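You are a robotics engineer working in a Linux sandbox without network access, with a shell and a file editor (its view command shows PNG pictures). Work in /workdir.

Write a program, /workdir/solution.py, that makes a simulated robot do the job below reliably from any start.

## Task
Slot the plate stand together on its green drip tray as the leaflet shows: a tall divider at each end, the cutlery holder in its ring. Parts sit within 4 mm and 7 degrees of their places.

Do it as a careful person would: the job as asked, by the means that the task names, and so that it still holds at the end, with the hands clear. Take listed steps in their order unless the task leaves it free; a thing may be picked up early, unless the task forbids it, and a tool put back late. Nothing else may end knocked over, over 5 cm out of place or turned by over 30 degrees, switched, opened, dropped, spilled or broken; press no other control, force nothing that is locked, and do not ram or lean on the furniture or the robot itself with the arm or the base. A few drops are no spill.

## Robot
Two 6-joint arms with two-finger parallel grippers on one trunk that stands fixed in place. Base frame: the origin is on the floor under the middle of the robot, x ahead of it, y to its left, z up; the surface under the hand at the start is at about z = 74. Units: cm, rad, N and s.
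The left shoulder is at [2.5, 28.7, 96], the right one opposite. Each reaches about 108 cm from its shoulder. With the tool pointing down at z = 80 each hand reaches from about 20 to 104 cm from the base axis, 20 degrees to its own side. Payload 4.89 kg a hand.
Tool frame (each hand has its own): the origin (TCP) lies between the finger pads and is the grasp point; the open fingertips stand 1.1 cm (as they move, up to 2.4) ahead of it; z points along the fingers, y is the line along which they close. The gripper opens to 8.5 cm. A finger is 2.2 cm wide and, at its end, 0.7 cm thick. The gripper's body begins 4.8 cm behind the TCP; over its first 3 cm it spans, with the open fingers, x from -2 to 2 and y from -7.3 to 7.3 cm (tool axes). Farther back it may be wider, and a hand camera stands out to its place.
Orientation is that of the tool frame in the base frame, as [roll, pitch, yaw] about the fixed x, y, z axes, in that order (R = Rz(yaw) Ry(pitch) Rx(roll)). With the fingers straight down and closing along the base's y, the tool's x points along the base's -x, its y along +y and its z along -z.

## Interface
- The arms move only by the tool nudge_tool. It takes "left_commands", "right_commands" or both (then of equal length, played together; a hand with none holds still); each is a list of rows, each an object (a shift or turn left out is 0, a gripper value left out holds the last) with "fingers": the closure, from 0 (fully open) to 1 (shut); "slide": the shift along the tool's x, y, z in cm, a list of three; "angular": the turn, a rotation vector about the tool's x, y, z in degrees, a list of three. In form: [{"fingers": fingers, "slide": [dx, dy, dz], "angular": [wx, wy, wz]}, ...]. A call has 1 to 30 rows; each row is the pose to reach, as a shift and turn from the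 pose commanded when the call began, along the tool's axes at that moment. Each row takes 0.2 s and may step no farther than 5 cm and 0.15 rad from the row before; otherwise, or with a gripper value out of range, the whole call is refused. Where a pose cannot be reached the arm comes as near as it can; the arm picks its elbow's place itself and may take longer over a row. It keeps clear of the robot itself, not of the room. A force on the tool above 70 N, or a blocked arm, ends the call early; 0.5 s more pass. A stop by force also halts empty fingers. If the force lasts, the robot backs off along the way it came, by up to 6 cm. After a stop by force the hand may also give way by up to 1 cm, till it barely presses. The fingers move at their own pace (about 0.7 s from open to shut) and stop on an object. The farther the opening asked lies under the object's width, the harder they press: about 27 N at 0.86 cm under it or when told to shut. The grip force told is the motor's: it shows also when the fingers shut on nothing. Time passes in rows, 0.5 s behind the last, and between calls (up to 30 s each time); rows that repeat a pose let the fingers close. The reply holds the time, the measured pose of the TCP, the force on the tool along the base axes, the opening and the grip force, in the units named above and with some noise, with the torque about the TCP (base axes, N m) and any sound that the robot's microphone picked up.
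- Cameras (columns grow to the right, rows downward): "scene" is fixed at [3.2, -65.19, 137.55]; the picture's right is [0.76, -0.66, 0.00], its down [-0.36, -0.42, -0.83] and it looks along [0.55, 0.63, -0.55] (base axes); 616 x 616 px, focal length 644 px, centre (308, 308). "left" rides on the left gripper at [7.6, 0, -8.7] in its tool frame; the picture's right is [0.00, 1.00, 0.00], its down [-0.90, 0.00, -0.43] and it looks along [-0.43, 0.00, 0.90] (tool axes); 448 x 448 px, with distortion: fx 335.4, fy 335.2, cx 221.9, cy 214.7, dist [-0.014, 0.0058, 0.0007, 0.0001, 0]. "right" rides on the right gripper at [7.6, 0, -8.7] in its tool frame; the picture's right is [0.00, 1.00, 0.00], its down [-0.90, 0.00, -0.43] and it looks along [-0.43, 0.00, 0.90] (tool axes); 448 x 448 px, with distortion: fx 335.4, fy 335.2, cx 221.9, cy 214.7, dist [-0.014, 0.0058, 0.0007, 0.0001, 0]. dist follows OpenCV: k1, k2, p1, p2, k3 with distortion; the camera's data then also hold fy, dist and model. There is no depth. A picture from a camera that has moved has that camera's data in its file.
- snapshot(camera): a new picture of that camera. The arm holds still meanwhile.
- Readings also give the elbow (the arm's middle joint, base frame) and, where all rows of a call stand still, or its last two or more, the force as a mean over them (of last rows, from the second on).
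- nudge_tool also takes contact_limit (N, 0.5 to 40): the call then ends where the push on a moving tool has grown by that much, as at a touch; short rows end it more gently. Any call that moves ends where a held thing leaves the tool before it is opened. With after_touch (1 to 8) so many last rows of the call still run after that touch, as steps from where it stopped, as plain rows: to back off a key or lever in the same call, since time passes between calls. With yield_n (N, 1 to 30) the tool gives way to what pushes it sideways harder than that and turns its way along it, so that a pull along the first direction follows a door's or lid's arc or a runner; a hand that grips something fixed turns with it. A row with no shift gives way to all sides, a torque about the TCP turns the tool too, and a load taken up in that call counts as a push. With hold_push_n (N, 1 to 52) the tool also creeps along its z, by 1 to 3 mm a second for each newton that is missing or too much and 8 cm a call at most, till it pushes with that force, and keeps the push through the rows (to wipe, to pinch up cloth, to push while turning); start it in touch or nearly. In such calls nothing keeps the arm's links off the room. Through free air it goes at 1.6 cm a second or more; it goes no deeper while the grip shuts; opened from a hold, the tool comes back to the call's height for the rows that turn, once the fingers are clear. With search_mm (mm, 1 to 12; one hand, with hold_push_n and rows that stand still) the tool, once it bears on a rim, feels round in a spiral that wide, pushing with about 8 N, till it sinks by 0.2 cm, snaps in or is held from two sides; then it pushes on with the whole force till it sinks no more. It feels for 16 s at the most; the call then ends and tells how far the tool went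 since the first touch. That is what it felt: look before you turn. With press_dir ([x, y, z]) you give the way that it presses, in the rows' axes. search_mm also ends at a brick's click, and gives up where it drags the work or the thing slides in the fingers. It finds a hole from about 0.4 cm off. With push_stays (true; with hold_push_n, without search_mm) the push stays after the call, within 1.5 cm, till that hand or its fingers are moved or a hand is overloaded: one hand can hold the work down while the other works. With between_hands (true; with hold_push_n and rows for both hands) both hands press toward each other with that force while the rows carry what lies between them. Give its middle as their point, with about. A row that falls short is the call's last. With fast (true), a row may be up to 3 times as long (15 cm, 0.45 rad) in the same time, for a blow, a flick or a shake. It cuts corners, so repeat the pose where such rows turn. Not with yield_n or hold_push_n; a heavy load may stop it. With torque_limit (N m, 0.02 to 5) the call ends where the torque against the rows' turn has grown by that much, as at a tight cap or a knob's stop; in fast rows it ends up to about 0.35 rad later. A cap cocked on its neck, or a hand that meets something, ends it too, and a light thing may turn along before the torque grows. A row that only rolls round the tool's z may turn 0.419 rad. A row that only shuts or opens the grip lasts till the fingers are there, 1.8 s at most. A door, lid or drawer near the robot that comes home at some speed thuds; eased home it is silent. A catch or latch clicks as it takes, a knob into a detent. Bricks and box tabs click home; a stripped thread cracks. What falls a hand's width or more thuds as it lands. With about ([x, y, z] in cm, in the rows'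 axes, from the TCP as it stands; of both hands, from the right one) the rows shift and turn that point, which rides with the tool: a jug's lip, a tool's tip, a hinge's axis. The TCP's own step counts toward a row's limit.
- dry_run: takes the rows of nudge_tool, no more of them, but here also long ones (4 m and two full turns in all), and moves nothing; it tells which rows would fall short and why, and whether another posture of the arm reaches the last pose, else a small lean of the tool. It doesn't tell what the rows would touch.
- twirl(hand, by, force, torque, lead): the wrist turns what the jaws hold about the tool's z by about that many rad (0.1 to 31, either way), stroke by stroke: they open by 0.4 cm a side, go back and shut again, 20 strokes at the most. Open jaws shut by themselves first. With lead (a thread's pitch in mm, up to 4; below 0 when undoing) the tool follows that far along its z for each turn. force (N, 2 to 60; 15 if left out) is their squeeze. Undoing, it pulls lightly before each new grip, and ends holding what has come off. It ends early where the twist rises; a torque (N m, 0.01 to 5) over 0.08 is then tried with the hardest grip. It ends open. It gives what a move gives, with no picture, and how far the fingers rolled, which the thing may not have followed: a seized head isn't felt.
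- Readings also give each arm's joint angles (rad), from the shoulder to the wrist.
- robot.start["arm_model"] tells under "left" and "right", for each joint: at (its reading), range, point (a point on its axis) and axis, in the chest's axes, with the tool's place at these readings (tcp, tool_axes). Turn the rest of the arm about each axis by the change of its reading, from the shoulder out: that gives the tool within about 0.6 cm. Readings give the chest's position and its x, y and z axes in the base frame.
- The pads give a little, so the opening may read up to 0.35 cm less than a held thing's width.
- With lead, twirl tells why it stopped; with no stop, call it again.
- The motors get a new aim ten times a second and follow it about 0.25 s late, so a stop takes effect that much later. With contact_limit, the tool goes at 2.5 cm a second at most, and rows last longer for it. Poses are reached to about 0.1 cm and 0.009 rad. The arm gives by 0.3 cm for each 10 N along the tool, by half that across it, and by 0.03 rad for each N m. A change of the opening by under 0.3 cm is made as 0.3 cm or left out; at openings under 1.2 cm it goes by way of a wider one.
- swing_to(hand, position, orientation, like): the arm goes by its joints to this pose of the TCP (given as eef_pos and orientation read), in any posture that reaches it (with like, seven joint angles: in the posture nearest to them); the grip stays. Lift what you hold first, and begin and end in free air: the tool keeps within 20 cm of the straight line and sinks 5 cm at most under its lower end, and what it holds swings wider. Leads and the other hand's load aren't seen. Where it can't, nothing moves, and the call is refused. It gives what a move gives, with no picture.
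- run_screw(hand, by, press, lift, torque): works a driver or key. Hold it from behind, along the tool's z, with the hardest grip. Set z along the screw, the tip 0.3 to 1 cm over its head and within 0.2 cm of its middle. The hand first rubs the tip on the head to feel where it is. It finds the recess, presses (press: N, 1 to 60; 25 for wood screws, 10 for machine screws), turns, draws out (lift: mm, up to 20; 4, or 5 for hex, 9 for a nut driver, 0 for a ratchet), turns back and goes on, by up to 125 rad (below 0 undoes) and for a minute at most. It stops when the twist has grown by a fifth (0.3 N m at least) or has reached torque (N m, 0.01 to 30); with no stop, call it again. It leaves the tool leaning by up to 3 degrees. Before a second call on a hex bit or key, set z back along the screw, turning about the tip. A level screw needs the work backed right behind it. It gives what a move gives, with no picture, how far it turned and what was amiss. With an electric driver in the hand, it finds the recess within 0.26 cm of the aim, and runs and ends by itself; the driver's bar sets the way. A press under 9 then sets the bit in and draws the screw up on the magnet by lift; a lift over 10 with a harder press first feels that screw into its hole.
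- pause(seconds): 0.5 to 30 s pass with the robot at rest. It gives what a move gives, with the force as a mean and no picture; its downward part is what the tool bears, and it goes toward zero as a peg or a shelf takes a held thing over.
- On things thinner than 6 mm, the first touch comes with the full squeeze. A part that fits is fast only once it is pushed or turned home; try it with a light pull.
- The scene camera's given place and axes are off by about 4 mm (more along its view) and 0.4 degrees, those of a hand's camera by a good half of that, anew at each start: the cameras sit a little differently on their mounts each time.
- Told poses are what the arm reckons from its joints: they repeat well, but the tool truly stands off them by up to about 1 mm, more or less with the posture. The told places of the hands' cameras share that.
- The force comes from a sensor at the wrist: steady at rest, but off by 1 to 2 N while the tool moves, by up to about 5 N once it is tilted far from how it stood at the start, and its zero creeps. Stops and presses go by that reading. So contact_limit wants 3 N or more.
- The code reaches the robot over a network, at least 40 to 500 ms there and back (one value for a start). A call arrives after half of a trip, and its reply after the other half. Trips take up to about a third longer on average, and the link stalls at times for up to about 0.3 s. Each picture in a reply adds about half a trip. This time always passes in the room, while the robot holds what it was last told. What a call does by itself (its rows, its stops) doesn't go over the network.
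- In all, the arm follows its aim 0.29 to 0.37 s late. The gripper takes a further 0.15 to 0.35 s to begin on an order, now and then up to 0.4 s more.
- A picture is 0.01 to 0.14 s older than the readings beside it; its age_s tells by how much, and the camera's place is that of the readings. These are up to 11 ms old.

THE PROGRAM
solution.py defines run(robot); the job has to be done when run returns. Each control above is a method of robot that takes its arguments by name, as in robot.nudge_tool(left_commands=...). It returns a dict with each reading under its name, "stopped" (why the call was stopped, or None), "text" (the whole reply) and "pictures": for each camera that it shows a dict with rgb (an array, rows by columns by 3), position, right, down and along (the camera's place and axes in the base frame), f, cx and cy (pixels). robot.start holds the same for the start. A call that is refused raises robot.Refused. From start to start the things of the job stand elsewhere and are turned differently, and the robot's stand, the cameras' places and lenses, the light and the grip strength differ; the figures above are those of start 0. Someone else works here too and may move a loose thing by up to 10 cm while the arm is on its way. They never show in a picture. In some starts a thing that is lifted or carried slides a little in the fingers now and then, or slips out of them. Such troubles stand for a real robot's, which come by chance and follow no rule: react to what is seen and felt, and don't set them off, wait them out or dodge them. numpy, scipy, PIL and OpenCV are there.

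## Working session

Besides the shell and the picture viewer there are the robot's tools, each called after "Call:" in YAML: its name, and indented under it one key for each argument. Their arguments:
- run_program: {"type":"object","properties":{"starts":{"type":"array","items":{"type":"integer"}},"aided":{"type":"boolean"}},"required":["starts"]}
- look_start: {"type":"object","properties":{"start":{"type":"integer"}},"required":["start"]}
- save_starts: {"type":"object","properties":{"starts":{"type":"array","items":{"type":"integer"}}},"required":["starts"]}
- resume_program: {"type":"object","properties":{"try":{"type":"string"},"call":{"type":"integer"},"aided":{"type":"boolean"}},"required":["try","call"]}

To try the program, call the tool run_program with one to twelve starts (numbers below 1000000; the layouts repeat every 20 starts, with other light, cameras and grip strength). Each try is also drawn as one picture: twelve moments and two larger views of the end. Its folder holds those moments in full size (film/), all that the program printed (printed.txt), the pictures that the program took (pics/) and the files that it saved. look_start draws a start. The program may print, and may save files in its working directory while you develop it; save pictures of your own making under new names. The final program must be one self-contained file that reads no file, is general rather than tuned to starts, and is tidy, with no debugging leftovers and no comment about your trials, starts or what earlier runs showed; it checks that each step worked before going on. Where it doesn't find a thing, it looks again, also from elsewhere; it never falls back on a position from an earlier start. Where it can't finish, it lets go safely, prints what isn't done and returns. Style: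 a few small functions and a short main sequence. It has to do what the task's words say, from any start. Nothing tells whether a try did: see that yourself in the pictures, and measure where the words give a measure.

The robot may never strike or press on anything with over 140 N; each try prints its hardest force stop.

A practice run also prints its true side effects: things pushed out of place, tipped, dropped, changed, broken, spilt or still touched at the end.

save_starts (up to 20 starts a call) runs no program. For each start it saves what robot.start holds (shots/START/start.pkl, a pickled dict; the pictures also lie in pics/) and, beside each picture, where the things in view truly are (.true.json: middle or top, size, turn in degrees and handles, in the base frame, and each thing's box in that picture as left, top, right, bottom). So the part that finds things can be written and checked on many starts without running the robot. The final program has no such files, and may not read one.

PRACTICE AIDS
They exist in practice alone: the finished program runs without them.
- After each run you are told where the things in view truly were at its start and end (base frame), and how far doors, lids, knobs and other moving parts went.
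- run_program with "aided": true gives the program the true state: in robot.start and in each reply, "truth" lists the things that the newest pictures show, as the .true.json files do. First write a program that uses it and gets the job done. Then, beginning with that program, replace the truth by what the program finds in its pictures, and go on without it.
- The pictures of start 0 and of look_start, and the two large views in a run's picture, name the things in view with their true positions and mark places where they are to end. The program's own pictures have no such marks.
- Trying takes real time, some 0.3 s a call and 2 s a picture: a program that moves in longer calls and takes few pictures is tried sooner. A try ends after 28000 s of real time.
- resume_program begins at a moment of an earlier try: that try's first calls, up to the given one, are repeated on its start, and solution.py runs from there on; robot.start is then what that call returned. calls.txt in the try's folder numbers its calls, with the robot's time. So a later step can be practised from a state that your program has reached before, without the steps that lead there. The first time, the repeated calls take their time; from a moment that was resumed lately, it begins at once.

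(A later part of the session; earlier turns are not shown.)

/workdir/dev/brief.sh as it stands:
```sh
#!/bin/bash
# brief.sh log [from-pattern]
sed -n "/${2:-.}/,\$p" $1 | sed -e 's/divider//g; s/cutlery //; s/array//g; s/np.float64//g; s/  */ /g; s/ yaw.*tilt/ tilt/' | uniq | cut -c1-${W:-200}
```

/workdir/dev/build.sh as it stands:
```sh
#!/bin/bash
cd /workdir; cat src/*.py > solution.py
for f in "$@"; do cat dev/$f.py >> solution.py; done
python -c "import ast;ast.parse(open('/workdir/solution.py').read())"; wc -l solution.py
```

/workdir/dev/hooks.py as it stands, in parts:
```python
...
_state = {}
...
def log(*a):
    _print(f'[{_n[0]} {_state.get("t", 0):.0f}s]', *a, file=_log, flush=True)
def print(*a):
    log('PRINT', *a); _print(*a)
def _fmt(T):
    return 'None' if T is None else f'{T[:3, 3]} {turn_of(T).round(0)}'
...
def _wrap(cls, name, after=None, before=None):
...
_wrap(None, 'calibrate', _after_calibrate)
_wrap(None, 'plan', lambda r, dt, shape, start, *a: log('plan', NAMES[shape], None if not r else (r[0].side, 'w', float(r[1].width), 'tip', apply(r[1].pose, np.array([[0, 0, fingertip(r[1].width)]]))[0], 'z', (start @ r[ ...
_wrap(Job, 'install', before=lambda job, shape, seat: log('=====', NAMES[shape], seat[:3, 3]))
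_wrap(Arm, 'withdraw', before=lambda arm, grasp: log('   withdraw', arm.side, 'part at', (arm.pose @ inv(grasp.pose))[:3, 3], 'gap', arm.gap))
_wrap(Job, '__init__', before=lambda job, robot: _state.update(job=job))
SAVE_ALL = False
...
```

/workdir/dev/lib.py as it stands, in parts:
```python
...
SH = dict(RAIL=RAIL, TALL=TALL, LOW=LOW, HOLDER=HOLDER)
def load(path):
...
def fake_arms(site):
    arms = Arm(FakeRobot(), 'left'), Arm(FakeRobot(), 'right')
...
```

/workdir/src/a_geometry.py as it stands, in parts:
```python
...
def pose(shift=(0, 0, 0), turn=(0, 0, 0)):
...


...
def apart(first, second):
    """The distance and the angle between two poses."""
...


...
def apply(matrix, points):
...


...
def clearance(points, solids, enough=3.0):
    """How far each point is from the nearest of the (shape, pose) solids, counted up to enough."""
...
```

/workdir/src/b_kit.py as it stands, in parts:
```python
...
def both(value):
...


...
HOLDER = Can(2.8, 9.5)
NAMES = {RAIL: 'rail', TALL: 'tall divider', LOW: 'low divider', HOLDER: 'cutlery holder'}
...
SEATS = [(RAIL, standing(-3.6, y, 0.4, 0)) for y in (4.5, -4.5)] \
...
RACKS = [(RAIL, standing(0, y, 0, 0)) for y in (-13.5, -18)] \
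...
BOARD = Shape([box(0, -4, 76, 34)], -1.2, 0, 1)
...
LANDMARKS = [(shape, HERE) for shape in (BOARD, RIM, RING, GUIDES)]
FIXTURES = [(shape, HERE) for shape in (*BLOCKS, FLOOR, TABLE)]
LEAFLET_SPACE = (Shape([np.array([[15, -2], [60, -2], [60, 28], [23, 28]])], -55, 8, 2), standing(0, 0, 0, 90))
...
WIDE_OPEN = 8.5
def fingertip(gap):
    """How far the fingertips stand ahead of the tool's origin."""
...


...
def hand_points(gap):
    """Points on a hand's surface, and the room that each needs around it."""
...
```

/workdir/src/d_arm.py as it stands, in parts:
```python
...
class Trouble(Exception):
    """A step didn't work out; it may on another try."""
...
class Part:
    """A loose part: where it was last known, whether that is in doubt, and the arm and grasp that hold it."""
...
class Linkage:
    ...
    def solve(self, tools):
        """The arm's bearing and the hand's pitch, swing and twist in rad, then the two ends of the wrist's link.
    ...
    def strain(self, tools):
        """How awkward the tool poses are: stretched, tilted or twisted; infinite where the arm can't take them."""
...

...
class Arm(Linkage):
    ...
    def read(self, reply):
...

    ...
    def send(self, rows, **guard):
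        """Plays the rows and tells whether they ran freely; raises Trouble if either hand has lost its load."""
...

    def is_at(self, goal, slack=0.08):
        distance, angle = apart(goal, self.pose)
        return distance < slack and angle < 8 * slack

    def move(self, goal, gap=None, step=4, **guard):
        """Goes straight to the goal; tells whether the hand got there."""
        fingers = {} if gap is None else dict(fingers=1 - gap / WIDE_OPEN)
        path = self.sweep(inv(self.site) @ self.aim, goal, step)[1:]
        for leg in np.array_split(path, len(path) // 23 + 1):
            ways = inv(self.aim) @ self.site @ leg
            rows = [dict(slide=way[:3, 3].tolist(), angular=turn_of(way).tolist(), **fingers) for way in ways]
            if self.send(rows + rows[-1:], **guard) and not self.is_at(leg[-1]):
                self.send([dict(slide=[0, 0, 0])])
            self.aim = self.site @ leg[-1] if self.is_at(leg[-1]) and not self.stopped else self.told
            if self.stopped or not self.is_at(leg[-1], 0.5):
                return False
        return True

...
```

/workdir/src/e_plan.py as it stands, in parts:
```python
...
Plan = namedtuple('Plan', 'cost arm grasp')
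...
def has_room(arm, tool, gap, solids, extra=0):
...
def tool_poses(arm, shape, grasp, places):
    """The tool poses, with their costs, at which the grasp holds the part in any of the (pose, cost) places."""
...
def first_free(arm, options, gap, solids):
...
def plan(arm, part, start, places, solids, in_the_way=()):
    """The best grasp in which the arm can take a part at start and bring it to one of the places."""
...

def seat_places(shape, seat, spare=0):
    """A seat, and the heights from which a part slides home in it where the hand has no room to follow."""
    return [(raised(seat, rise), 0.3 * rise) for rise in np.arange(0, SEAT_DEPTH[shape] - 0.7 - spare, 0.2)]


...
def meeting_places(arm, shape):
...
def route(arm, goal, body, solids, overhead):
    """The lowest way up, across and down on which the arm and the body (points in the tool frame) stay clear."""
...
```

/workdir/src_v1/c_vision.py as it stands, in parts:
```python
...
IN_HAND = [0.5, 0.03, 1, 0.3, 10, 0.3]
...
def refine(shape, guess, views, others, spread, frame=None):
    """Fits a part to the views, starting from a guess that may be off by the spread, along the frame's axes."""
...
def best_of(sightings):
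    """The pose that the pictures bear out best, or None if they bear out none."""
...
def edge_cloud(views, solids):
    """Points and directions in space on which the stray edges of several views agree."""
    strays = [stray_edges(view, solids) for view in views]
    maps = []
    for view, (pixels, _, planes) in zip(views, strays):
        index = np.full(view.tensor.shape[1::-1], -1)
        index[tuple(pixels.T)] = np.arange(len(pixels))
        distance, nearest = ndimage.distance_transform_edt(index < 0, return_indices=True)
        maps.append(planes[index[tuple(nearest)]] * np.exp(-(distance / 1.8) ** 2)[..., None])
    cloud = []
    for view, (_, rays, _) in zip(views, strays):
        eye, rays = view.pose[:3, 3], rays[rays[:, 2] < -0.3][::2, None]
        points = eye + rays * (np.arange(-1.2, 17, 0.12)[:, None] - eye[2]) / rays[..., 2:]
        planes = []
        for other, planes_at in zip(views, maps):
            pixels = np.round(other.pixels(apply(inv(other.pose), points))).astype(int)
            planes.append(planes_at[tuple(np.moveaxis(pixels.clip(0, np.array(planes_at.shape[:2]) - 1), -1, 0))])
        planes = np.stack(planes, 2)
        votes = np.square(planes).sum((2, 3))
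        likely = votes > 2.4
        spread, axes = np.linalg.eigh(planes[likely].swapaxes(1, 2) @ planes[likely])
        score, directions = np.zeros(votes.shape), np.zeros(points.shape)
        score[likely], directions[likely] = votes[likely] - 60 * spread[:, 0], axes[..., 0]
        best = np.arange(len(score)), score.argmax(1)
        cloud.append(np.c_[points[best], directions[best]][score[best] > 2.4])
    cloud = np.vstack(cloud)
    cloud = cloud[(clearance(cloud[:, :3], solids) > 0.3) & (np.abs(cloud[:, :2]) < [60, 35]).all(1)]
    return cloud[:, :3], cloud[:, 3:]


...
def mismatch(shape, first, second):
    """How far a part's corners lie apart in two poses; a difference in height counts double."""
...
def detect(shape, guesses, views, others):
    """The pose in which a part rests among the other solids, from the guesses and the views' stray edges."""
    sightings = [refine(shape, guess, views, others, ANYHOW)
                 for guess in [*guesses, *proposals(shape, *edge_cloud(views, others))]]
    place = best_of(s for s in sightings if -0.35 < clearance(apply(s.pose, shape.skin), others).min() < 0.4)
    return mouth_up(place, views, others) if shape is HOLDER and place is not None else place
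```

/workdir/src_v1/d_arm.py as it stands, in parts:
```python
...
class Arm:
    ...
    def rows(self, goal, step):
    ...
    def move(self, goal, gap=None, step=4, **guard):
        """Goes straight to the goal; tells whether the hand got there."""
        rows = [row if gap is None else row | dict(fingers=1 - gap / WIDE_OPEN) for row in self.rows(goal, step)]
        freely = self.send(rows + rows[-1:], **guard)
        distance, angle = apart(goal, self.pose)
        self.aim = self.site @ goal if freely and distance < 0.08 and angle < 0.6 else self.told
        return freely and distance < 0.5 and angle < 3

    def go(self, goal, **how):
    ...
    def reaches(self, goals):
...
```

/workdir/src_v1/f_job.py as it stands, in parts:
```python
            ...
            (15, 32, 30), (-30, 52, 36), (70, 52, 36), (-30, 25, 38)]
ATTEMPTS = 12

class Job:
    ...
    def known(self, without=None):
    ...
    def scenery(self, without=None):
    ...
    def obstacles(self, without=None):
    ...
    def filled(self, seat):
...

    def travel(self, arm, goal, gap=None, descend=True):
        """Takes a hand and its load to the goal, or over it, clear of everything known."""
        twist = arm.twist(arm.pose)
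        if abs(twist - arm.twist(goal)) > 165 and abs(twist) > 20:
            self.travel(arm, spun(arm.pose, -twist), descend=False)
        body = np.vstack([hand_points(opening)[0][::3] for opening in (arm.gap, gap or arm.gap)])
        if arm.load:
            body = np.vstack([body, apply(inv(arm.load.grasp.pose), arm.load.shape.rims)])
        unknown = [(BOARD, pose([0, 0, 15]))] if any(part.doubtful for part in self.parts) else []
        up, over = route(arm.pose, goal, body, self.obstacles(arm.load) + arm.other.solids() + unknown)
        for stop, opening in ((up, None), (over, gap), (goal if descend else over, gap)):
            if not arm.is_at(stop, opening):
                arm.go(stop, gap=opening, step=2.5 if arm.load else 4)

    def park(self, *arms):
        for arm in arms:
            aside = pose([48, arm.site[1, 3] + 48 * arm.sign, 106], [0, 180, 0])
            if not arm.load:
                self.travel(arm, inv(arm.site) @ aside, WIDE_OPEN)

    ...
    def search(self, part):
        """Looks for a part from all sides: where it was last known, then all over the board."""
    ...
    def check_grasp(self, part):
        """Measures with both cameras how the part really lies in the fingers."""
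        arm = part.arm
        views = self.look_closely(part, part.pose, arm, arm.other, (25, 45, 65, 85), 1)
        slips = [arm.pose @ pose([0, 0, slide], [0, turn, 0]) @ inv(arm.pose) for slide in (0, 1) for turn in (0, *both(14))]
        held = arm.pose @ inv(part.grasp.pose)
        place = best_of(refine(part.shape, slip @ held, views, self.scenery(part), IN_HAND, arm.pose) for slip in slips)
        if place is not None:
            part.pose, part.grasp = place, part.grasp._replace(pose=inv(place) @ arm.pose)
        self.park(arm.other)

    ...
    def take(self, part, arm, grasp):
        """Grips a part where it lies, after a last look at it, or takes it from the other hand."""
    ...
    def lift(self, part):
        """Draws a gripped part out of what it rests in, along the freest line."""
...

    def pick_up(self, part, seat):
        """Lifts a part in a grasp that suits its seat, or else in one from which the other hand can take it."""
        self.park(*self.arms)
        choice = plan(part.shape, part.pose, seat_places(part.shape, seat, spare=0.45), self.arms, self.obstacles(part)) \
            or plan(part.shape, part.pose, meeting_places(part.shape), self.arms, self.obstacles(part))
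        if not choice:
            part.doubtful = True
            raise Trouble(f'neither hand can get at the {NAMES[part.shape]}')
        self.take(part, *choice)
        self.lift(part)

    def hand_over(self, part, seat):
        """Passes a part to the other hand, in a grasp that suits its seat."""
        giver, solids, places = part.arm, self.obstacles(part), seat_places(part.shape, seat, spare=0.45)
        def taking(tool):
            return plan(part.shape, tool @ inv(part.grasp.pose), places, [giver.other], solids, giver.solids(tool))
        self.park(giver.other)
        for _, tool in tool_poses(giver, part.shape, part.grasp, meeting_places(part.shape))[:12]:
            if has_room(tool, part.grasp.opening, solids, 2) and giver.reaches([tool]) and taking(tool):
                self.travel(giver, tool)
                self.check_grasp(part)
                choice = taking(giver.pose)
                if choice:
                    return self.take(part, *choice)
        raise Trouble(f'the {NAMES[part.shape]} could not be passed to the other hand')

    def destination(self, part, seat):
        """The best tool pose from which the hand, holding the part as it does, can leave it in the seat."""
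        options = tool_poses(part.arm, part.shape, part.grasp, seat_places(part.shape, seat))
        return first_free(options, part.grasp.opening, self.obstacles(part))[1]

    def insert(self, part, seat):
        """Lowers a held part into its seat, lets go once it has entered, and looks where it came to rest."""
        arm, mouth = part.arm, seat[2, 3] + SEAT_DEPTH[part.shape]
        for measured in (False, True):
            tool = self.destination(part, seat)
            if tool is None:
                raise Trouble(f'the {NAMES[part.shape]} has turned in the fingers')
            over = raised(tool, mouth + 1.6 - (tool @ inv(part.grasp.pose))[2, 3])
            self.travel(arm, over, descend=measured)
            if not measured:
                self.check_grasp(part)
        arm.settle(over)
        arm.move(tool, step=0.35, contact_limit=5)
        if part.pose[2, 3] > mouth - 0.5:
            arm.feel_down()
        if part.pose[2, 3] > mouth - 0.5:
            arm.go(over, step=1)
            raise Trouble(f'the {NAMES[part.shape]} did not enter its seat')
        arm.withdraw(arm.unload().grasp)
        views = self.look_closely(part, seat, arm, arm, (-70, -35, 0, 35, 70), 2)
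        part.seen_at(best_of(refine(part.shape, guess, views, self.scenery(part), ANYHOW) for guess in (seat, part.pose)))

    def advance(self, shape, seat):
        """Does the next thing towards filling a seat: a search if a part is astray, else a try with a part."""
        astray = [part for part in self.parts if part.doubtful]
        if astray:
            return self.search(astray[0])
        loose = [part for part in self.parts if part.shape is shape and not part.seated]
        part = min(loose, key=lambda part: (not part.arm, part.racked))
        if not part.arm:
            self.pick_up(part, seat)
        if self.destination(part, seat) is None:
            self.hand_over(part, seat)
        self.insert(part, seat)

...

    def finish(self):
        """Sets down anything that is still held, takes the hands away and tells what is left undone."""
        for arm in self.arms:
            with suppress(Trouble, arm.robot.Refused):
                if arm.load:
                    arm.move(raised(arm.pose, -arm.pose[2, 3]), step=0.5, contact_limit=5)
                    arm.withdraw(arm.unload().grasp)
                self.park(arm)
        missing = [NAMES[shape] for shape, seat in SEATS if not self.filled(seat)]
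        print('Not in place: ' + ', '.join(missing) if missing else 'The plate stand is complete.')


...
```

```bash
cd /workdir; python - <<'E'
def sub(path, old, new):
    s = open(path).read(); assert s.count(old) == 1, (path, old, s.count(old)); open(path, 'w').write(s.replace(old, new))
def between(path, a, b, new):
    s = open(path).read(); i = s.index(a); j = s.index(b, i); open(path, 'w').write(s[:i] + new + s[j:])
J = 'src/f_job.py'
between(J, '    def travel(self', '    def park(self', '''    def travel(self, arm, goal, gap=None, descend=True):
        """Takes a hand and its load to the goal, or over it, clear of everything known."""
        body = np.vstack([hand_points(opening)[0][::3] for opening in (arm.gap, gap or arm.gap)])
        if arm.load:
            body = np.vstack([body, apply(inv(arm.load.grasp.pose), arm.load.shape.rims)])
        unknown = [(BOARD, pose([0, 0, 15]))] if any(part.doubtful for part in self.parts) else []
        carried = [(part.shape, part.pose) for part in self.parts if part.arm is arm.other]
        up, over = route(arm, goal, body, self.obstacles(arm.load) + unknown, arm.other.solids() + carried)
        for stop, opening in ((up, None), (over, gap), (goal if descend else over, gap)):
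            if not arm.is_at(stop, 0.1) or opening and abs(arm.gap - opening) > 0.3:
                arm.go(stop, gap=opening, step=2.5 if arm.load else 4)

''')
sub(J, '''            if len(views) < count and arm.strain(tool) < np.inf and has_room(tool, WIDE_OPEN, solids, 2) \\
                    and arm.reaches([tool]):
''', '''            if len(views) < count and arm.strain(tool) < np.inf and has_room(arm, tool, WIDE_OPEN, solids, 3):
''')
sub(J, '''        slips = [arm.pose @ pose([0, 0, slide], [0, turn, 0]) @ inv(arm.pose) for slide in (0, 1) for turn in (0, *both(14))]
        held = arm.pose @ inv(part.grasp.pose)
        place = best_of(refine(part.shape, slip @ held, views, self.scenery(part), IN_HAND, arm.pose) for slip in slips)
''', '''        guesses = [arm.pose @ pose([0, 0, slide], [0, turn, 0]) @ inv(part.grasp.pose)
                   for slide, turn in product((0, 1, 2.2), (0, *both(14)))]
        place = best_of(refine(part.shape, guess, views, self.scenery(part), IN_HAND, arm.pose) for guess in guesses)
''')
between(J, '    def pick_up(self', '    def insert(self', '''    def pick_up(self, part, seat):
        """Lifts a part in a grasp that suits its seat, or else in one from which the other hand can take it."""
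        self.park(*self.arms)
        solids, places = self.obstacles(part), seat_places(part.shape, seat, spare=0.45)
        best = cheapest(plan(arm, part, part.pose, places, solids) for arm in self.arms) \\
            or cheapest(plan(arm, part, part.pose, meeting_places(arm, part.shape), solids) for arm in self.arms)
        if not best:
            part.doubtful = True
            raise Trouble(f'neither hand can get at the {NAMES[part.shape]}')
        part.misses.append(part.pose @ best.grasp.pose)
        self.take(part, best.arm, best.grasp)
        self.lift(part)
        part.misses.pop()

    def hand_over(self, part, seat):
        """Passes a part to the other hand, in a grasp that suits its seat."""
        giver, solids, places = part.arm, self.obstacles(part), seat_places(part.shape, seat, spare=0.45)
        def taking(tool):
            return plan(giver.other, part, tool @ inv(part.grasp.pose), places, solids, giver.solids(tool))
        self.park(giver.other)
        for _, tool in tool_poses(giver, part.shape, part.grasp, meeting_places(giver, part.shape))[:12]:
            if has_room(giver, tool, part.grasp.opening, solids, 2) and taking(tool).grasp:
                self.travel(giver, tool)
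                self.check_grasp(part)
                best = taking(giver.pose)
                if best.grasp:
                    part.misses.append(part.pose @ best.grasp.pose)
                    return self.take(part, best.arm, best.grasp)
        raise Trouble(f'the {NAMES[part.shape]} could not be passed to the other hand')

    def destination(self, part, seat):
        """The best tool pose from which the hand, holding the part as it does, can leave it in the seat."""
        options = tool_poses(part.arm, part.shape, part.grasp, seat_places(part.shape, seat))
        return first_free(part.arm, options, part.grasp.opening, self.obstacles(part))[1]

''')
between(J, '    def advance(self', '    def finish(self', '''    def attempt(self, shape, seat):
        """One try at filling a seat, with the part that is in hand, or lies about, or is next in its rack."""
        loose = [part for part in self.parts if part.shape is shape and not part.seated]
        part = min(loose, key=lambda part: (not part.arm, part.racked))
        if not part.arm:
            self.pick_up(part, seat)
        if self.destination(part, seat) is None:
            self.hand_over(part, seat)
        self.insert(part, seat)

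    def install(self, shape, seat):
        """Fills one seat, trying again after slips and misses."""
        for _ in range(ATTEMPTS):
            try:
                for part in self.parts:
                    if part.doubtful:
                        self.search(part)
                if self.filled(seat):
                    return
                self.attempt(shape, seat)
            except Trouble as trouble:
                print(f'{trouble}; trying again')
        if not self.filled(seat):
            raise Trouble(f'a {NAMES[shape]} could not be seated')

''')
sub(J, 'ATTEMPTS = 12', 'ATTEMPTS = 10')
sub('src/e_plan.py', '''def seat_places(''', '''def cheapest(plans):
    return min((found for found in plans if found.grasp), key=lambda found: found.cost, default=None)


def seat_places(''')
V = 'src/c_vision.py'
sub(V, "cloud = cloud[(clearance(cloud[:, :3], solids) > 0.3) & (np.abs(cloud[:, :2]) < [60, 35]).all(1)]",
       "cloud = cloud[(clearance(cloud[:, :3], [*solids, LEAFLET_SPACE]) > 0.3) & (np.abs(cloud[:, :2]) < [60, 35]).all(1)]")
sub(V, "    place = best_of(s for s in sightings if -0.35 < clearance(apply(s.pose, shape.skin), others).min() < 0.4)\n",
 "    resting = [s for s in sightings if -0.35 < clearance(apply(s.pose, shape.skin), others).min() < 0.4]\n    place = best_of(s for s in resting if s.share > 0.58 and s.evidence > 60)\n")
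sub('dev/hooks.py', "_wrap(None, 'plan', lambda r, dt, shape, start, *a: log('plan', NAMES[shape], None if not r else (r[0].side, 'w', float(r[1].width), 'tip', apply(r[1].pose, np.array([[0, 0, fingertip(r[1].width)]]))[0], 'z', (start @ r[1].pose)[:3, 2], 'x', (start @ r[1].pose)[:3, 0], round(float(r[1].cost), 2)), f'{dt:.1f}s'))",
"""def _plan_text(r, start):
    g = r.grasp
    return None if not g else f"{r.arm.side} w {float(g.width):.1f} tip {apply(g.pose, np.array([[0, 0, fingertip(g.width)]]))[0]} z {(start @ g.pose)[:3, 2]} posture {np.degrees(r.arm.solve(start @ g.pose)[0][0]).round(0)} cost {r.cost:.2f}"
_wrap(None, 'plan', lambda r, dt, arm, part, start, *a: (dt > 2.5 or part.arm) and log('   plan', NAMES[part.shape], _plan_text(r, start), f'{dt:.1f}s'))
_wrap(Job, 'take', before=lambda job, part, arm, grasp: log('take', NAMES[part.shape], _plan_text(Plan(grasp.cost, arm, grasp), part.pose)))
def _after_move(r, dt, arm, goal, **k):
    if not arm.stopped and not arm.is_at(goal, 0.15): log('   short', arm.side, np.round(apart(goal, arm.pose), 2), 'posture', np.degrees(arm.solve(goal)[0][0]).round(0), 'span', np.abs(arm.solve(goal)[1]))
_wrap(Arm, 'move', _after_move)""")
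E
cat > dev/t_drops.py <<'E'
exec(open('/workdir/dev/lib.py').read())
import time
seen=[]
for f in sorted(glob.glob(sys.argv[1])):
    d = pickle.load(open(f, 'rb'))
    shape, place = SH[d['shape']], d['result']
    if place is None or place[1,3] > 20 or shape is HOLDER and place[2,2] > .9: continue
    if any(s is shape and mismatch(s, place, p) < 0.7 for s, p in seen + RACKS + SEATS): continue
    seen.append((shape, place))
    others = [(SH[s], p) for s, p in d['others']]
    seat = next(p for s, p in SEATS if s is shape and not any(mismatch(s, p, q) < .1 for t, q in others if t is s))
    arms = fake_arms(d['views'][0]['site'])
    solids = others + LANDMARKS + FIXTURES + [LEAFLET_SPACE]
    part, places = Part(shape, place), seat_places(shape, seat, 0.45)
    t = time.time()
    best = cheapest(plan(a, part, place, places, solids) for a in arms); how = 'direct'
    if not best:
        best = cheapest(plan(a, part, place, meeting_places(a, shape), solids) for a in arms); how = 'via'
    print(f[5:], NAMES[shape][:4], apply(place, shape.middle[None])[0], 'n', place[:3,2], how, best and (best.arm.side, round(float(best.cost),1), round(best.grasp.width,1)), f'{time.time()-t:.0f}s', end=' ')
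    if best and how == 'via':
        giver = best.arm; giver.gap = round(best.grasp.width, 1); t = time.time()
        for k, (_, tool) in enumerate(tool_poses(giver, shape, best.grasp, meeting_places(giver, shape))[:12]):
            r = has_room(giver, tool, best.grasp.opening, solids, 2) and plan(giver.other, part, tool @ inv(best.grasp.pose), places, solids, giver.solids(tool))
            if r and r.grasp: 
                print('-> offer', k, 'cost', round(r.cost,1), 'gc', round(r.grasp.cost,1), end=' '); break
        else: print('NO HANDOVER', end=' ')
        print(f'{time.time()-t:.0f}s', end='')
    print(flush=True)
E
timeout 560 python dev/t_drops.py 'runs/01[45]_start[1789]*/detect*'
```

```text
014_start7/detect_0080.pkl rail [-0.62 -9.84  1.55] n [ 0.    0.53 -0.85] via ('right', 8.0, np.float64(4.4)) 8s -> offer 0 cost 3.6 gc 2.1 0s
015_start10/detect_0293.pkl low  [-2.04 -0.34  6.78] n [ 1.    0.01 -0.  ] direct ('right', 1.2, np.float64(0.8)) 1s 
015_start12/detect_0112.pkl rail [-1.76 -9.62  1.61] n [ 0.    0.57 -0.82] via ('right', 8.1, np.float64(4.5)) 7s -> offer 0 cost 3.9 gc 2.1 0s
015_start15/detect_0075.pkl rail [-3.15  1.86  1.63] n [ 0.    0.34 -0.94] via ('left', 7.7, np.float64(4.4)) 4s -> offer 0 cost 4.1 gc 1.4 0s
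015_start15/detect_0908.pkl rail [-2.56 -6.24  1.84] n [-0.    0.44 -0.9 ] via ('left', 7.9, np.float64(4.5)) 5s -> offer 0 cost 3.7 gc 1.4 0s
015_start15/detect_1004.pkl rail [  9.32 -12.63   1.95] n [0.04 0.   1.  ] via ('right', 6.4, np.float64(4.4)) 6s -> offer 0 cost 4.5 gc 2.1 0s
015_start16/detect_0147.pkl tall [-5.55 -0.01  5.24] n [ 0. -0. -1.] via ('right', 8.7, np.float64(7.9)) 2s -> offer 0 cost 2.5 gc 0.3 0s
015_start17/detect_0111.pkl rail [-3.33 -6.85  2.14] n [0.   0.01 1.  ] via ('right', 6.7, np.float64(4.4)) 6s -> offer 0 cost 4.5 gc 2.1 0s
015_start17/detect_0986.pkl tall [10.41  0.56  4.45] n [-0.39 -0.   -0.92] via ('right', 9.1, np.float64(7.9)) 7s -> offer 0 cost 2.8 gc 0.6 0s
015_start17/detect_1727.pkl low  [-22.83  -1.99   2.99] n [ 0. -0.  1.] via ('left', 6.9, np.float64(7.4)) 3s -> offer 0 cost 4.9 gc 2.2 2s
015_start7/detect_0309.pkl low  [-27.4   -1.71   5.21] n [-0.81 -0.   -0.59] direct ('right', 7.5, np.float64(0.8)) 2s 
015_start7/detect_0496.pkl low  [-15.09  -0.36   8.69] n [-1.   -0.01 -0.  ] via None 8s 
015_start8/detect_0080.pkl rail [ -0.46 -10.82   2.26] n [ 0. -1. -0.] direct ('right', 1.7, np.float64(1.0)) 0s 
015_start8/detect_0396.pkl low  [-22.03  -1.22   3.02] n [0. 0. 1.] via ('left', 7.9, np.float64(7.5)) 3s -> offer 0 cost 3.2 gc 0.3 0s
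015_start9/detect_0143.pkl tall [-0.88 -0.01  8.01] n [-0.89 -0.   -0.46] direct ('left', 1.5, np.float64(0.8)) 0s 
015_start9/detect_0211.pkl tall [14.83  1.22  2.26] n [-0.01  0.   -1.  ] via ('right', 8.6, np.float64(7.9)) 2s -> offer 0 cost 2.6 gc 0.3 0s
```

```bash
cd /workdir; dev/build.sh hooks drops
```

```text
1252 solution.py
```

Call:
run_program:
  starts: [8,16,17,12]
  aided: true

```text
start 8: the program ran to its end; ended at 715 s after 336 calls; force stops 0; side effects: none; picture: runs/016_start8/film.png
truly, at the start (base frame, cm): slotted rail middle [55.3, -17.0, 77.4], turned -90.0 degrees; slotted rail middle [50.8, -17.0, 77.4], turned -90.0 degrees; low divider middle [66.8, 19.0, 78.9], turned -90.0 degrees; low divider middle [66.8, 16.0, 78.9], turned -90.0 degrees; low divider middle [66.8, 13.0, 78.9], turned -90.0 degrees; low divider middle [66.8, 10.0, 78.9], turned -90.0 degrees; low divider middle [66.8, 7.0, 78.9], turned -90.0 degrees; low divider middle [66.8, 4.0, 78.9], turned -90.0 degrees; tall divider middle [70.8, -39.5, 80.9], turned -90.0 degrees; tall divider middle [70.8, -44.0, 80.9], turned -90.0 degrees; cutlery holder middle [48.6, -48.2, 79.9], turned 18.0 degrees; drip tray middle [68.8, -17.0, 76.1], turned -90.0 degrees; plate stand board middle [64.8, -17.0, 75.9], turned -90.0 degrees
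truly, at the end (base frame, cm): slotted rail middle [73.2, -13.3, 77.8], turned -90.0 degrees; slotted rail middle [64.2, -13.3, 77.8], turned -90.0 degrees; low divider middle [66.8, 19.0, 78.9], turned -90.0 degrees; low divider middle [66.8, 16.0, 78.9], turned -90.0 degrees; low divider middle [66.8, 13.0, 78.9], turned -90.0 degrees; low divider middle [66.8, 10.0, 78.9], turned -90.0 degrees; low divider middle [66.8, 7.0, 78.9], turned -90.0 degrees; low divider middle [68.7, -19.3, 80.4], turned -91.0 degrees; tall divider middle [68.7, -2.8, 82.1], turned -90.0 degrees; tall divider middle [68.7, -23.8, 82.1], turned -90.0 degrees; cutlery holder middle [48.6, -48.2, 79.9], turned 18.0 degrees
the low divider slipped out of the right hand; trying again
neither hand can get at the low divider; trying again
neither hand can get at the low divider; trying again
neither hand can get at the low divider; trying again
neither hand can get at the low divider; trying again
neither hand can get at the low divider; trying again
neither hand can get at the low divider; trying again
neither hand can get at the low divider; trying again
neither hand can get at the low divider; trying again
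neither hand can get at the low divider; trying again
FAILED a low divider could not be seated
Giving up: a low divider could not be seated
Not in place: low divider, low divider, low divider, low divider, low divider, low divider, cutlery holder

start 16: the program ran to its end; ended at 1040 s after 541 calls; force stops 0; side effects: pr fin1 was dropped, not set down; pr fin4 was dropped, not set down; pr fin5 was dropped, not set down; picture: runs/016_start16/film.png
truly, at the start (base frame, cm): slotted rail middle [60.3, -12.0, 77.4], turned -90.0 degrees; slotted rail middle [55.8, -12.0, 77.4], turned -90.0 degrees; low divider middle [71.8, 24.0, 78.9], turned -90.0 degrees; low divider middle [71.8, 21.0, 78.9], turned -90.0 degrees; low divider middle [71.8, 18.0, 78.9], turned -90.0 degrees; low divider middle [71.8, 15.0, 78.9], turned -90.0 degrees; low divider middle [71.8, 12.0, 78.9], turned -90.0 degrees; low divider middle [71.8, 9.0, 78.9], turned -90.0 degrees; tall divider middle [75.8, -34.5, 80.9], turned -90.0 degrees; tall divider middle [75.8, -39.0, 80.9], turned -90.0 degrees; cutlery holder middle [54.4, -39.5, 79.9], turned -5.0 degrees; plate stand board middle [69.8, -12.0, 75.9], turned -90.0 degrees; drip tray middle [73.8, -12.0, 76.1], turned -90.0 degrees
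truly, at the end (base frame, cm): slotted rail middle [78.3, -8.3, 77.8], turned -90.0 degrees; slotted rail middle [69.3, -8.3, 77.8], turned -90.0 degrees; low divider middle [73.7, -0.8, 80.1], turned -90.0 degrees; low divider middle [73.7, -3.9, 80.1], turned -90.0 degrees; low divider middle [73.8, -6.9, 80.1], turned -90.0 degrees; low divider middle [73.8, -9.9, 80.1], turned -90.0 degrees; low divider middle [73.8, -12.9, 80.1], turned -90.0 degrees; low divider middle [73.8, -15.8, 80.1], turned -90.0 degrees; tall divider middle [73.8, 2.2, 82.1], turned -90.0 degrees; tall divider middle [73.8, -18.8, 82.1], turned -90.0 degrees; cutlery holder middle [73.7, -25.3, 80.3], turned 83.0 degrees
the tall divider slipped out of the right hand; trying again
the low divider slipped out of the right hand; trying again
the low divider slipped out of the right hand; trying again
the low divider slipped out of the left hand; trying again
the cutlery holder slipped out of the right hand; trying again
The plate stand is complete.

start 17: the program ran to its end; ended at 875 s after 420 calls; force stops 0; side effects: none; picture: runs/016_start17/film.png
truly, at the start (base frame, cm): slotted rail middle [55.3, -17.0, 77.4], turned -90.0 degrees; slotted rail middle [50.8, -17.0, 77.4], turned -90.0 degrees; low divider middle [66.8, 19.0, 78.9], turned -90.0 degrees; low divider middle [66.8, 16.0, 78.9], turned -90.0 degrees; low divider middle [66.8, 13.0, 78.9], turned -90.0 degrees; low divider middle [66.8, 10.0, 78.9], turned -90.0 degrees; low divider middle [66.8, 7.0, 78.9], turned -90.0 degrees; low divider middle [66.8, 4.0, 78.9], turned -90.0 degrees; tall divider middle [70.8, -39.5, 80.9], turned -90.0 degrees; tall divider middle [70.8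, -44.0, 80.9], turned -90.0 degrees; cutlery holder middle [57.7, -39.9, 79.9], turned -127.0 degrees; plate stand board middle [64.8, -17.0, 75.9], turned -90.0 degrees; drip tray middle [68.8, -17.0, 76.1], turned -90.0 degrees
truly, at the end (base frame, cm): slotted rail middle [73.3, -13.3, 77.8], turned -90.0 degrees; slotted rail middle [64.2, -13.3, 77.8], turned -90.0 degrees; low divider middle [66.8, 19.0, 78.9], turned -90.0 degrees; low divider middle [66.8, 16.0, 78.9], turned -90.0 degrees; low divider middle [66.8, 13.0, 78.9], turned -90.0 degrees; low divider middle [66.8, 10.0, 78.9], turned -90.0 degrees; low divider middle [68.7, -16.3, 80.4], turned -90.0 degrees; low divider middle [68.8, -20.8, 80.1], turned -90.0 degrees; tall divider middle [68.8, -2.8, 82.1], turned -90.0 degrees; tall divider middle [68.8, -23.8, 82.1], turned -90.0 degrees; cutlery holder middle [57.7, -39.9, 79.9], turned -127.0 degrees
the low divider slipped out of the right hand; trying again
neither hand can get at the low divider; trying again
neither hand can get at the low divider; trying again
neither hand can get at the low divider; trying again
neither hand can get at the low divider; trying again
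neither hand can get at the low divider; trying again
neither hand can get at the low divider; trying again
neither hand can get at the low divider; trying again
neither hand can get at the low divider; trying again
neither hand can get at the low divider; trying again
FAILED a low divider could not be seated
Giving up: a low divider could not be seated
Not in place: low divider, low divider, low divider, low divider, low divider, cutlery holder

start 12: the program ran to its end; ended at 1135 s after 597 calls; force stops 0; side effects: none; picture: runs/016_start12/film.png
truly, at the start (base frame, cm): slotted rail middle [50.3, -12.0, 77.4], turned -90.0 degrees; slotted rail middle [45.8, -12.0, 77.4], turned -90.0 degrees; low divider middle [61.8, 24.0, 78.9], turned -90.0 degrees; low divider middle [61.8, 21.0, 78.9], turned -90.0 degrees; low divider middle [61.8, 18.0, 78.9], turned -90.0 degrees; low divider middle [61.8, 15.0, 78.9], turned -90.0 degrees; low divider middle [61.8, 12.0, 78.9], turned -90.0 degrees; low divider middle [61.8, 9.0, 78.9], turned -90.0 degrees; tall divider middle [65.8, -34.5, 80.9], turned -90.0 degrees; tall divider middle [65.8, -39.0, 80.9], turned -90.0 degrees; cutlery holder middle [53.3, -39.3, 79.9], turned 87.0 degrees; plate stand board middle [59.8, -12.0, 75.9], turned -90.0 degrees; drip tray middle [63.8, -12.0, 76.1], turned -90.0 degrees
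truly, at the end (base frame, cm): slotted rail middle [68.2, -8.4, 77.8], turned -90.0 degrees; slotted rail middle [59.2, -8.4, 77.8], turned -90.0 degrees; low divider middle [63.7, -0.9, 80.1], turned -90.0 degrees; low divider middle [63.7, -6.9, 80.1], turned -90.0 degrees; low divider middle [63.7, -3.9, 80.1], turned -90.0 degrees; low divider middle [63.7, -9.9, 80.1], turned -90.0 degrees; low divider middle [63.7, -12.9, 80.1], turned -90.0 degrees; low divider middle [63.7, -15.9, 80.1], turned -90.0 degrees; tall divider middle [63.7, 2.1, 82.1], turned -90.0 degrees; tall divider middle [63.7, -18.9, 82.1], turned -90.0 degrees; cutlery holder middle [63.7, -25.3, 80.3], turned 158.0 degrees
the tall divider slipped out of the right hand; trying again
the tall divider slipped out of the right hand; trying again
the low divider slipped out of the right hand; trying again
the low divider slipped out of the right hand; trying again
the low divider slipped out of the left hand; trying again
the low divider slipped out of the left hand; trying again
the cutlery holder slipped out of the right hand; trying again
The plate stand is complete.
```

```bash
cd /workdir; for s in 8 17; do echo == $s; W=190 dev/brief.sh runs/016_start$s/log.txt DROP | head -12; done; grep -h "short\|note" runs/016_*/log.txt | cut -c1-200 | grep -v thud | head -20; grep -h DROP runs/016_start16/log.txt
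```

```text
== 8
[176 356s] DROP low [ 3.89 -0.04 15.19] [69. 69. 69.]
[178 359s] PRINT the low slipped out of the right hand; trying again
[192 382s] best low n=13 views=6 ev=371 share=0.83 moved [ 2.19 -0.04 4.05] 179.6deg ERR [-0.17 -0.05 -0.12] tilt 90 
[192 382s] detect low 6 views [ 6.09 -0.04 5.25] [ 128. -127. 1.] ERR [-0.17 -0.05 -0.12] tilt 90 3.4s
[195 392s] PRINT neither hand can get at the low ; trying again
[212 425s] best low n=14 views=6 ev=361 share=0.83 moved [ 2.2 -0.03 4.01] 179.8deg ERR [-0.16 -0.06 -0.14] tilt 90 
[212 425s] detect low 6 views [ 6.1 -0.03 5.21] [ 127. -127. 0.] ERR [-0.16 -0.06 -0.14] tilt 90 3.5s
[215 435s] PRINT neither hand can get at the low ; trying again
[235 471s] best low n=14 views=6 ev=369 share=0.84 moved [ 2.2 -0.04 4.03] 90.4deg ERR [-0.17 -0.06 -0.14] tilt 90 
[235 471s] detect low 6 views [ 6.1 -0.04 5.23] [-0. -0. 90.] ERR [-0.17 -0.06 -0.14] tilt 90 3.6s
[237 479s] short right [0.28 0.32] posture [-45. -0. 0. 45.] span [49.64]
[239 481s] PRINT neither hand can get at the low ; trying again
== 17
[230 460s] DROP low [ 0.92 0.01 15.19] [69. 69. 69.]
[232 463s] PRINT the low slipped out of the right hand; trying again
[254 497s] best low n=13 views=6 ev=444 share=0.83 moved [2.18 0.02 4.07] 179.6deg ERR [ 0.24 0.16 -0.02] tilt 90 
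[254 497s] detect low 6 views [3.08 0.02 5.27] [-128. 127. -0.] ERR [ 0.24 0.16 -0.02] tilt 90 4.8s
[256 508s] short right [0.19 0.35] posture [-45. -0. 0. 45.] span [49.57]
[258 510s] PRINT neither hand can get at the low ; trying again
[274 543s] best low n=14 views=6 ev=439 share=0.84 moved [2.19 0.01 4.03] 179.8deg ERR [ 0.25 0.16 -0.04] tilt 90 
[274 543s] detect low 6 views [3.09 0.01 5.23] [ 127. -127. 0.] ERR [ 0.25 0.16 -0.04] tilt 90 4.7s
[276 553s] PRINT neither hand can get at the low ; trying again
[290 585s] best low n=14 views=6 ev=442 share=0.84 moved [2.18 0.02 4.06] 90.4deg ERR [ 0.25 0.17 -0.03] tilt 90 
[290 585s] detect low 6 views [3.08 0.02 5.26] [-0. -0. 90.] ERR [ 0.25 0.17 -0.03] tilt 90 4.5s
[292 595s] short right [0.18 0.25] posture [-45. -0. 0. 45.] span [49.57]
[58 109s]    short right [0.15 0.  ] posture [17. -0. -0. 73.] span [63.33]
[91 166s]    short right [0.15 0.77] posture [20.  0. -0. 70.] span [53.63]
[105 193s]    short right [0.2  0.39] posture [-6.  0.  0.  6.] span [52.69]
[116 210s]    note {'stopped': 'left tool'}
[155 282s]    note {'stopped': 'touch'}
[205 376s]    short right [0.17 0.45] posture [-3. -0.  0. 97.] span [50.81]
[223 408s]    short left [0.16 0.19] posture [  4.   7. -64.  -8.] span [47.08]
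[300 558s]    short right [0.15 0.2 ] posture [-40.  -0.   0.  40.] span [48.04]
[303 565s]    short left [0.21 0.34] posture [-30.  -0.   9.  90.] span [63.42]
[323 602s]    short right [0.29 0.42] posture [ 34.  -0.   0. -34.] span [69.1]
[336 628s]    short left [0.19 0.4 ] posture [-36.   1.   9.  96.] span [68.54]
[367 696s]    note {'stopped': 'touch'}
[383 724s]    short left [0.18 0.52] posture [-13.   0.   0.  14.] span [53.26]
[398 754s]    short right [0.16 0.34] posture [ 33.   0.  -9. -93.] span [67.12]
[530 1008s]    short left [0.26 0.52] posture [ 10.  -0.   0. -10.] span [45.65]
[588 1118s]    short right [0.15 0.47] posture [-22. -11.  20.  60.] span [37.19]
[47 89s]    short right [0.25 0.27] posture [17. -0. -0. 74.] span [52.34]
[57 106s]    short right [0.16 0.12] posture [15. -0.  0. 75.] span [69.34]
[67 120s]    short left [0.17 0.25] posture [ 10.   0.   0. -10.] span [45.67]
[154 278s]    short right [0.17 0.1 ] posture [-40.   0.   0.  40.] span [47.97]
[132 238s] DROP tall divider [7.88 1.15 7.12] [69. 70. 70.]
[240 458s] DROP low divider [-6.07 -0.74 15.22] [70. 69. 69.]
[307 589s] DROP low divider [ 0.86  0.   15.27] [69. 69. 69.]
[400 763s] DROP low divider [-33.01  -1.88  15.26] [69. 69. 69.]
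[488 937s] DROP cutlery holder [13.25 -0.02  4.98] [  0.  -0. -60.]
```

```bash
cd /workdir; python - <<'E'
def sub(path, old, new):
    s = open(path).read(); assert s.count(old) == 1, (path, old, s.count(old)); open(path, 'w').write(s.replace(old, new))
D='src/d_arm.py'
sub(D, '''            if self.send(rows + rows[-1:], **guard) and not self.is_at(leg[-1]):
                self.send([dict(slide=[0, 0, 0])])
            self.aim = self.site @ leg[-1] if self.is_at(leg[-1]) and not self.stopped else self.told
            if self.stopped or not self.is_at(leg[-1], 0.5):
                return False
''', '''            freely = self.send(rows + rows[-1:], **guard)
            self.aim = self.site @ leg[-1] if freely and self.is_at(leg[-1], 0.08) else self.told
            if not (freely and self.is_at(leg[-1], 1.2)):
                return False
''')
sub(D, '''    def is_at(self, goal, slack=0.08):
        distance, angle = apart(goal, self.pose)
        return distance < slack and angle < 8 * slack
''', '''    def is_at(self, goal, slack):
        distance, angle = apart(goal, self.pose)
        return distance < slack and angle < 0.6 + 2 * slack
''')
sub('dev/hooks.py', 'not arm.is_at(goal, 0.15)', 'not arm.is_at(goal, 0.4)')
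sub('dev/hooks.py', "_wrap(Job, '__init__'", "_wrap(Arm, 'unload', before=lambda arm: abs(arm.gap - arm.load.grasp.width) > 0.45 and log('SLIP at', _fmt(arm.load.pose), 'since lift', round(_state['t'] - _state.get('lifted', 0), 1)))\n_wrap(Job, 'lift', before=lambda job, part: _state.update(lifted=_state['t']))\n_wrap(Job, '__init__'")
E
dev/build.sh hooks
```

```text
1219 solution.py
```

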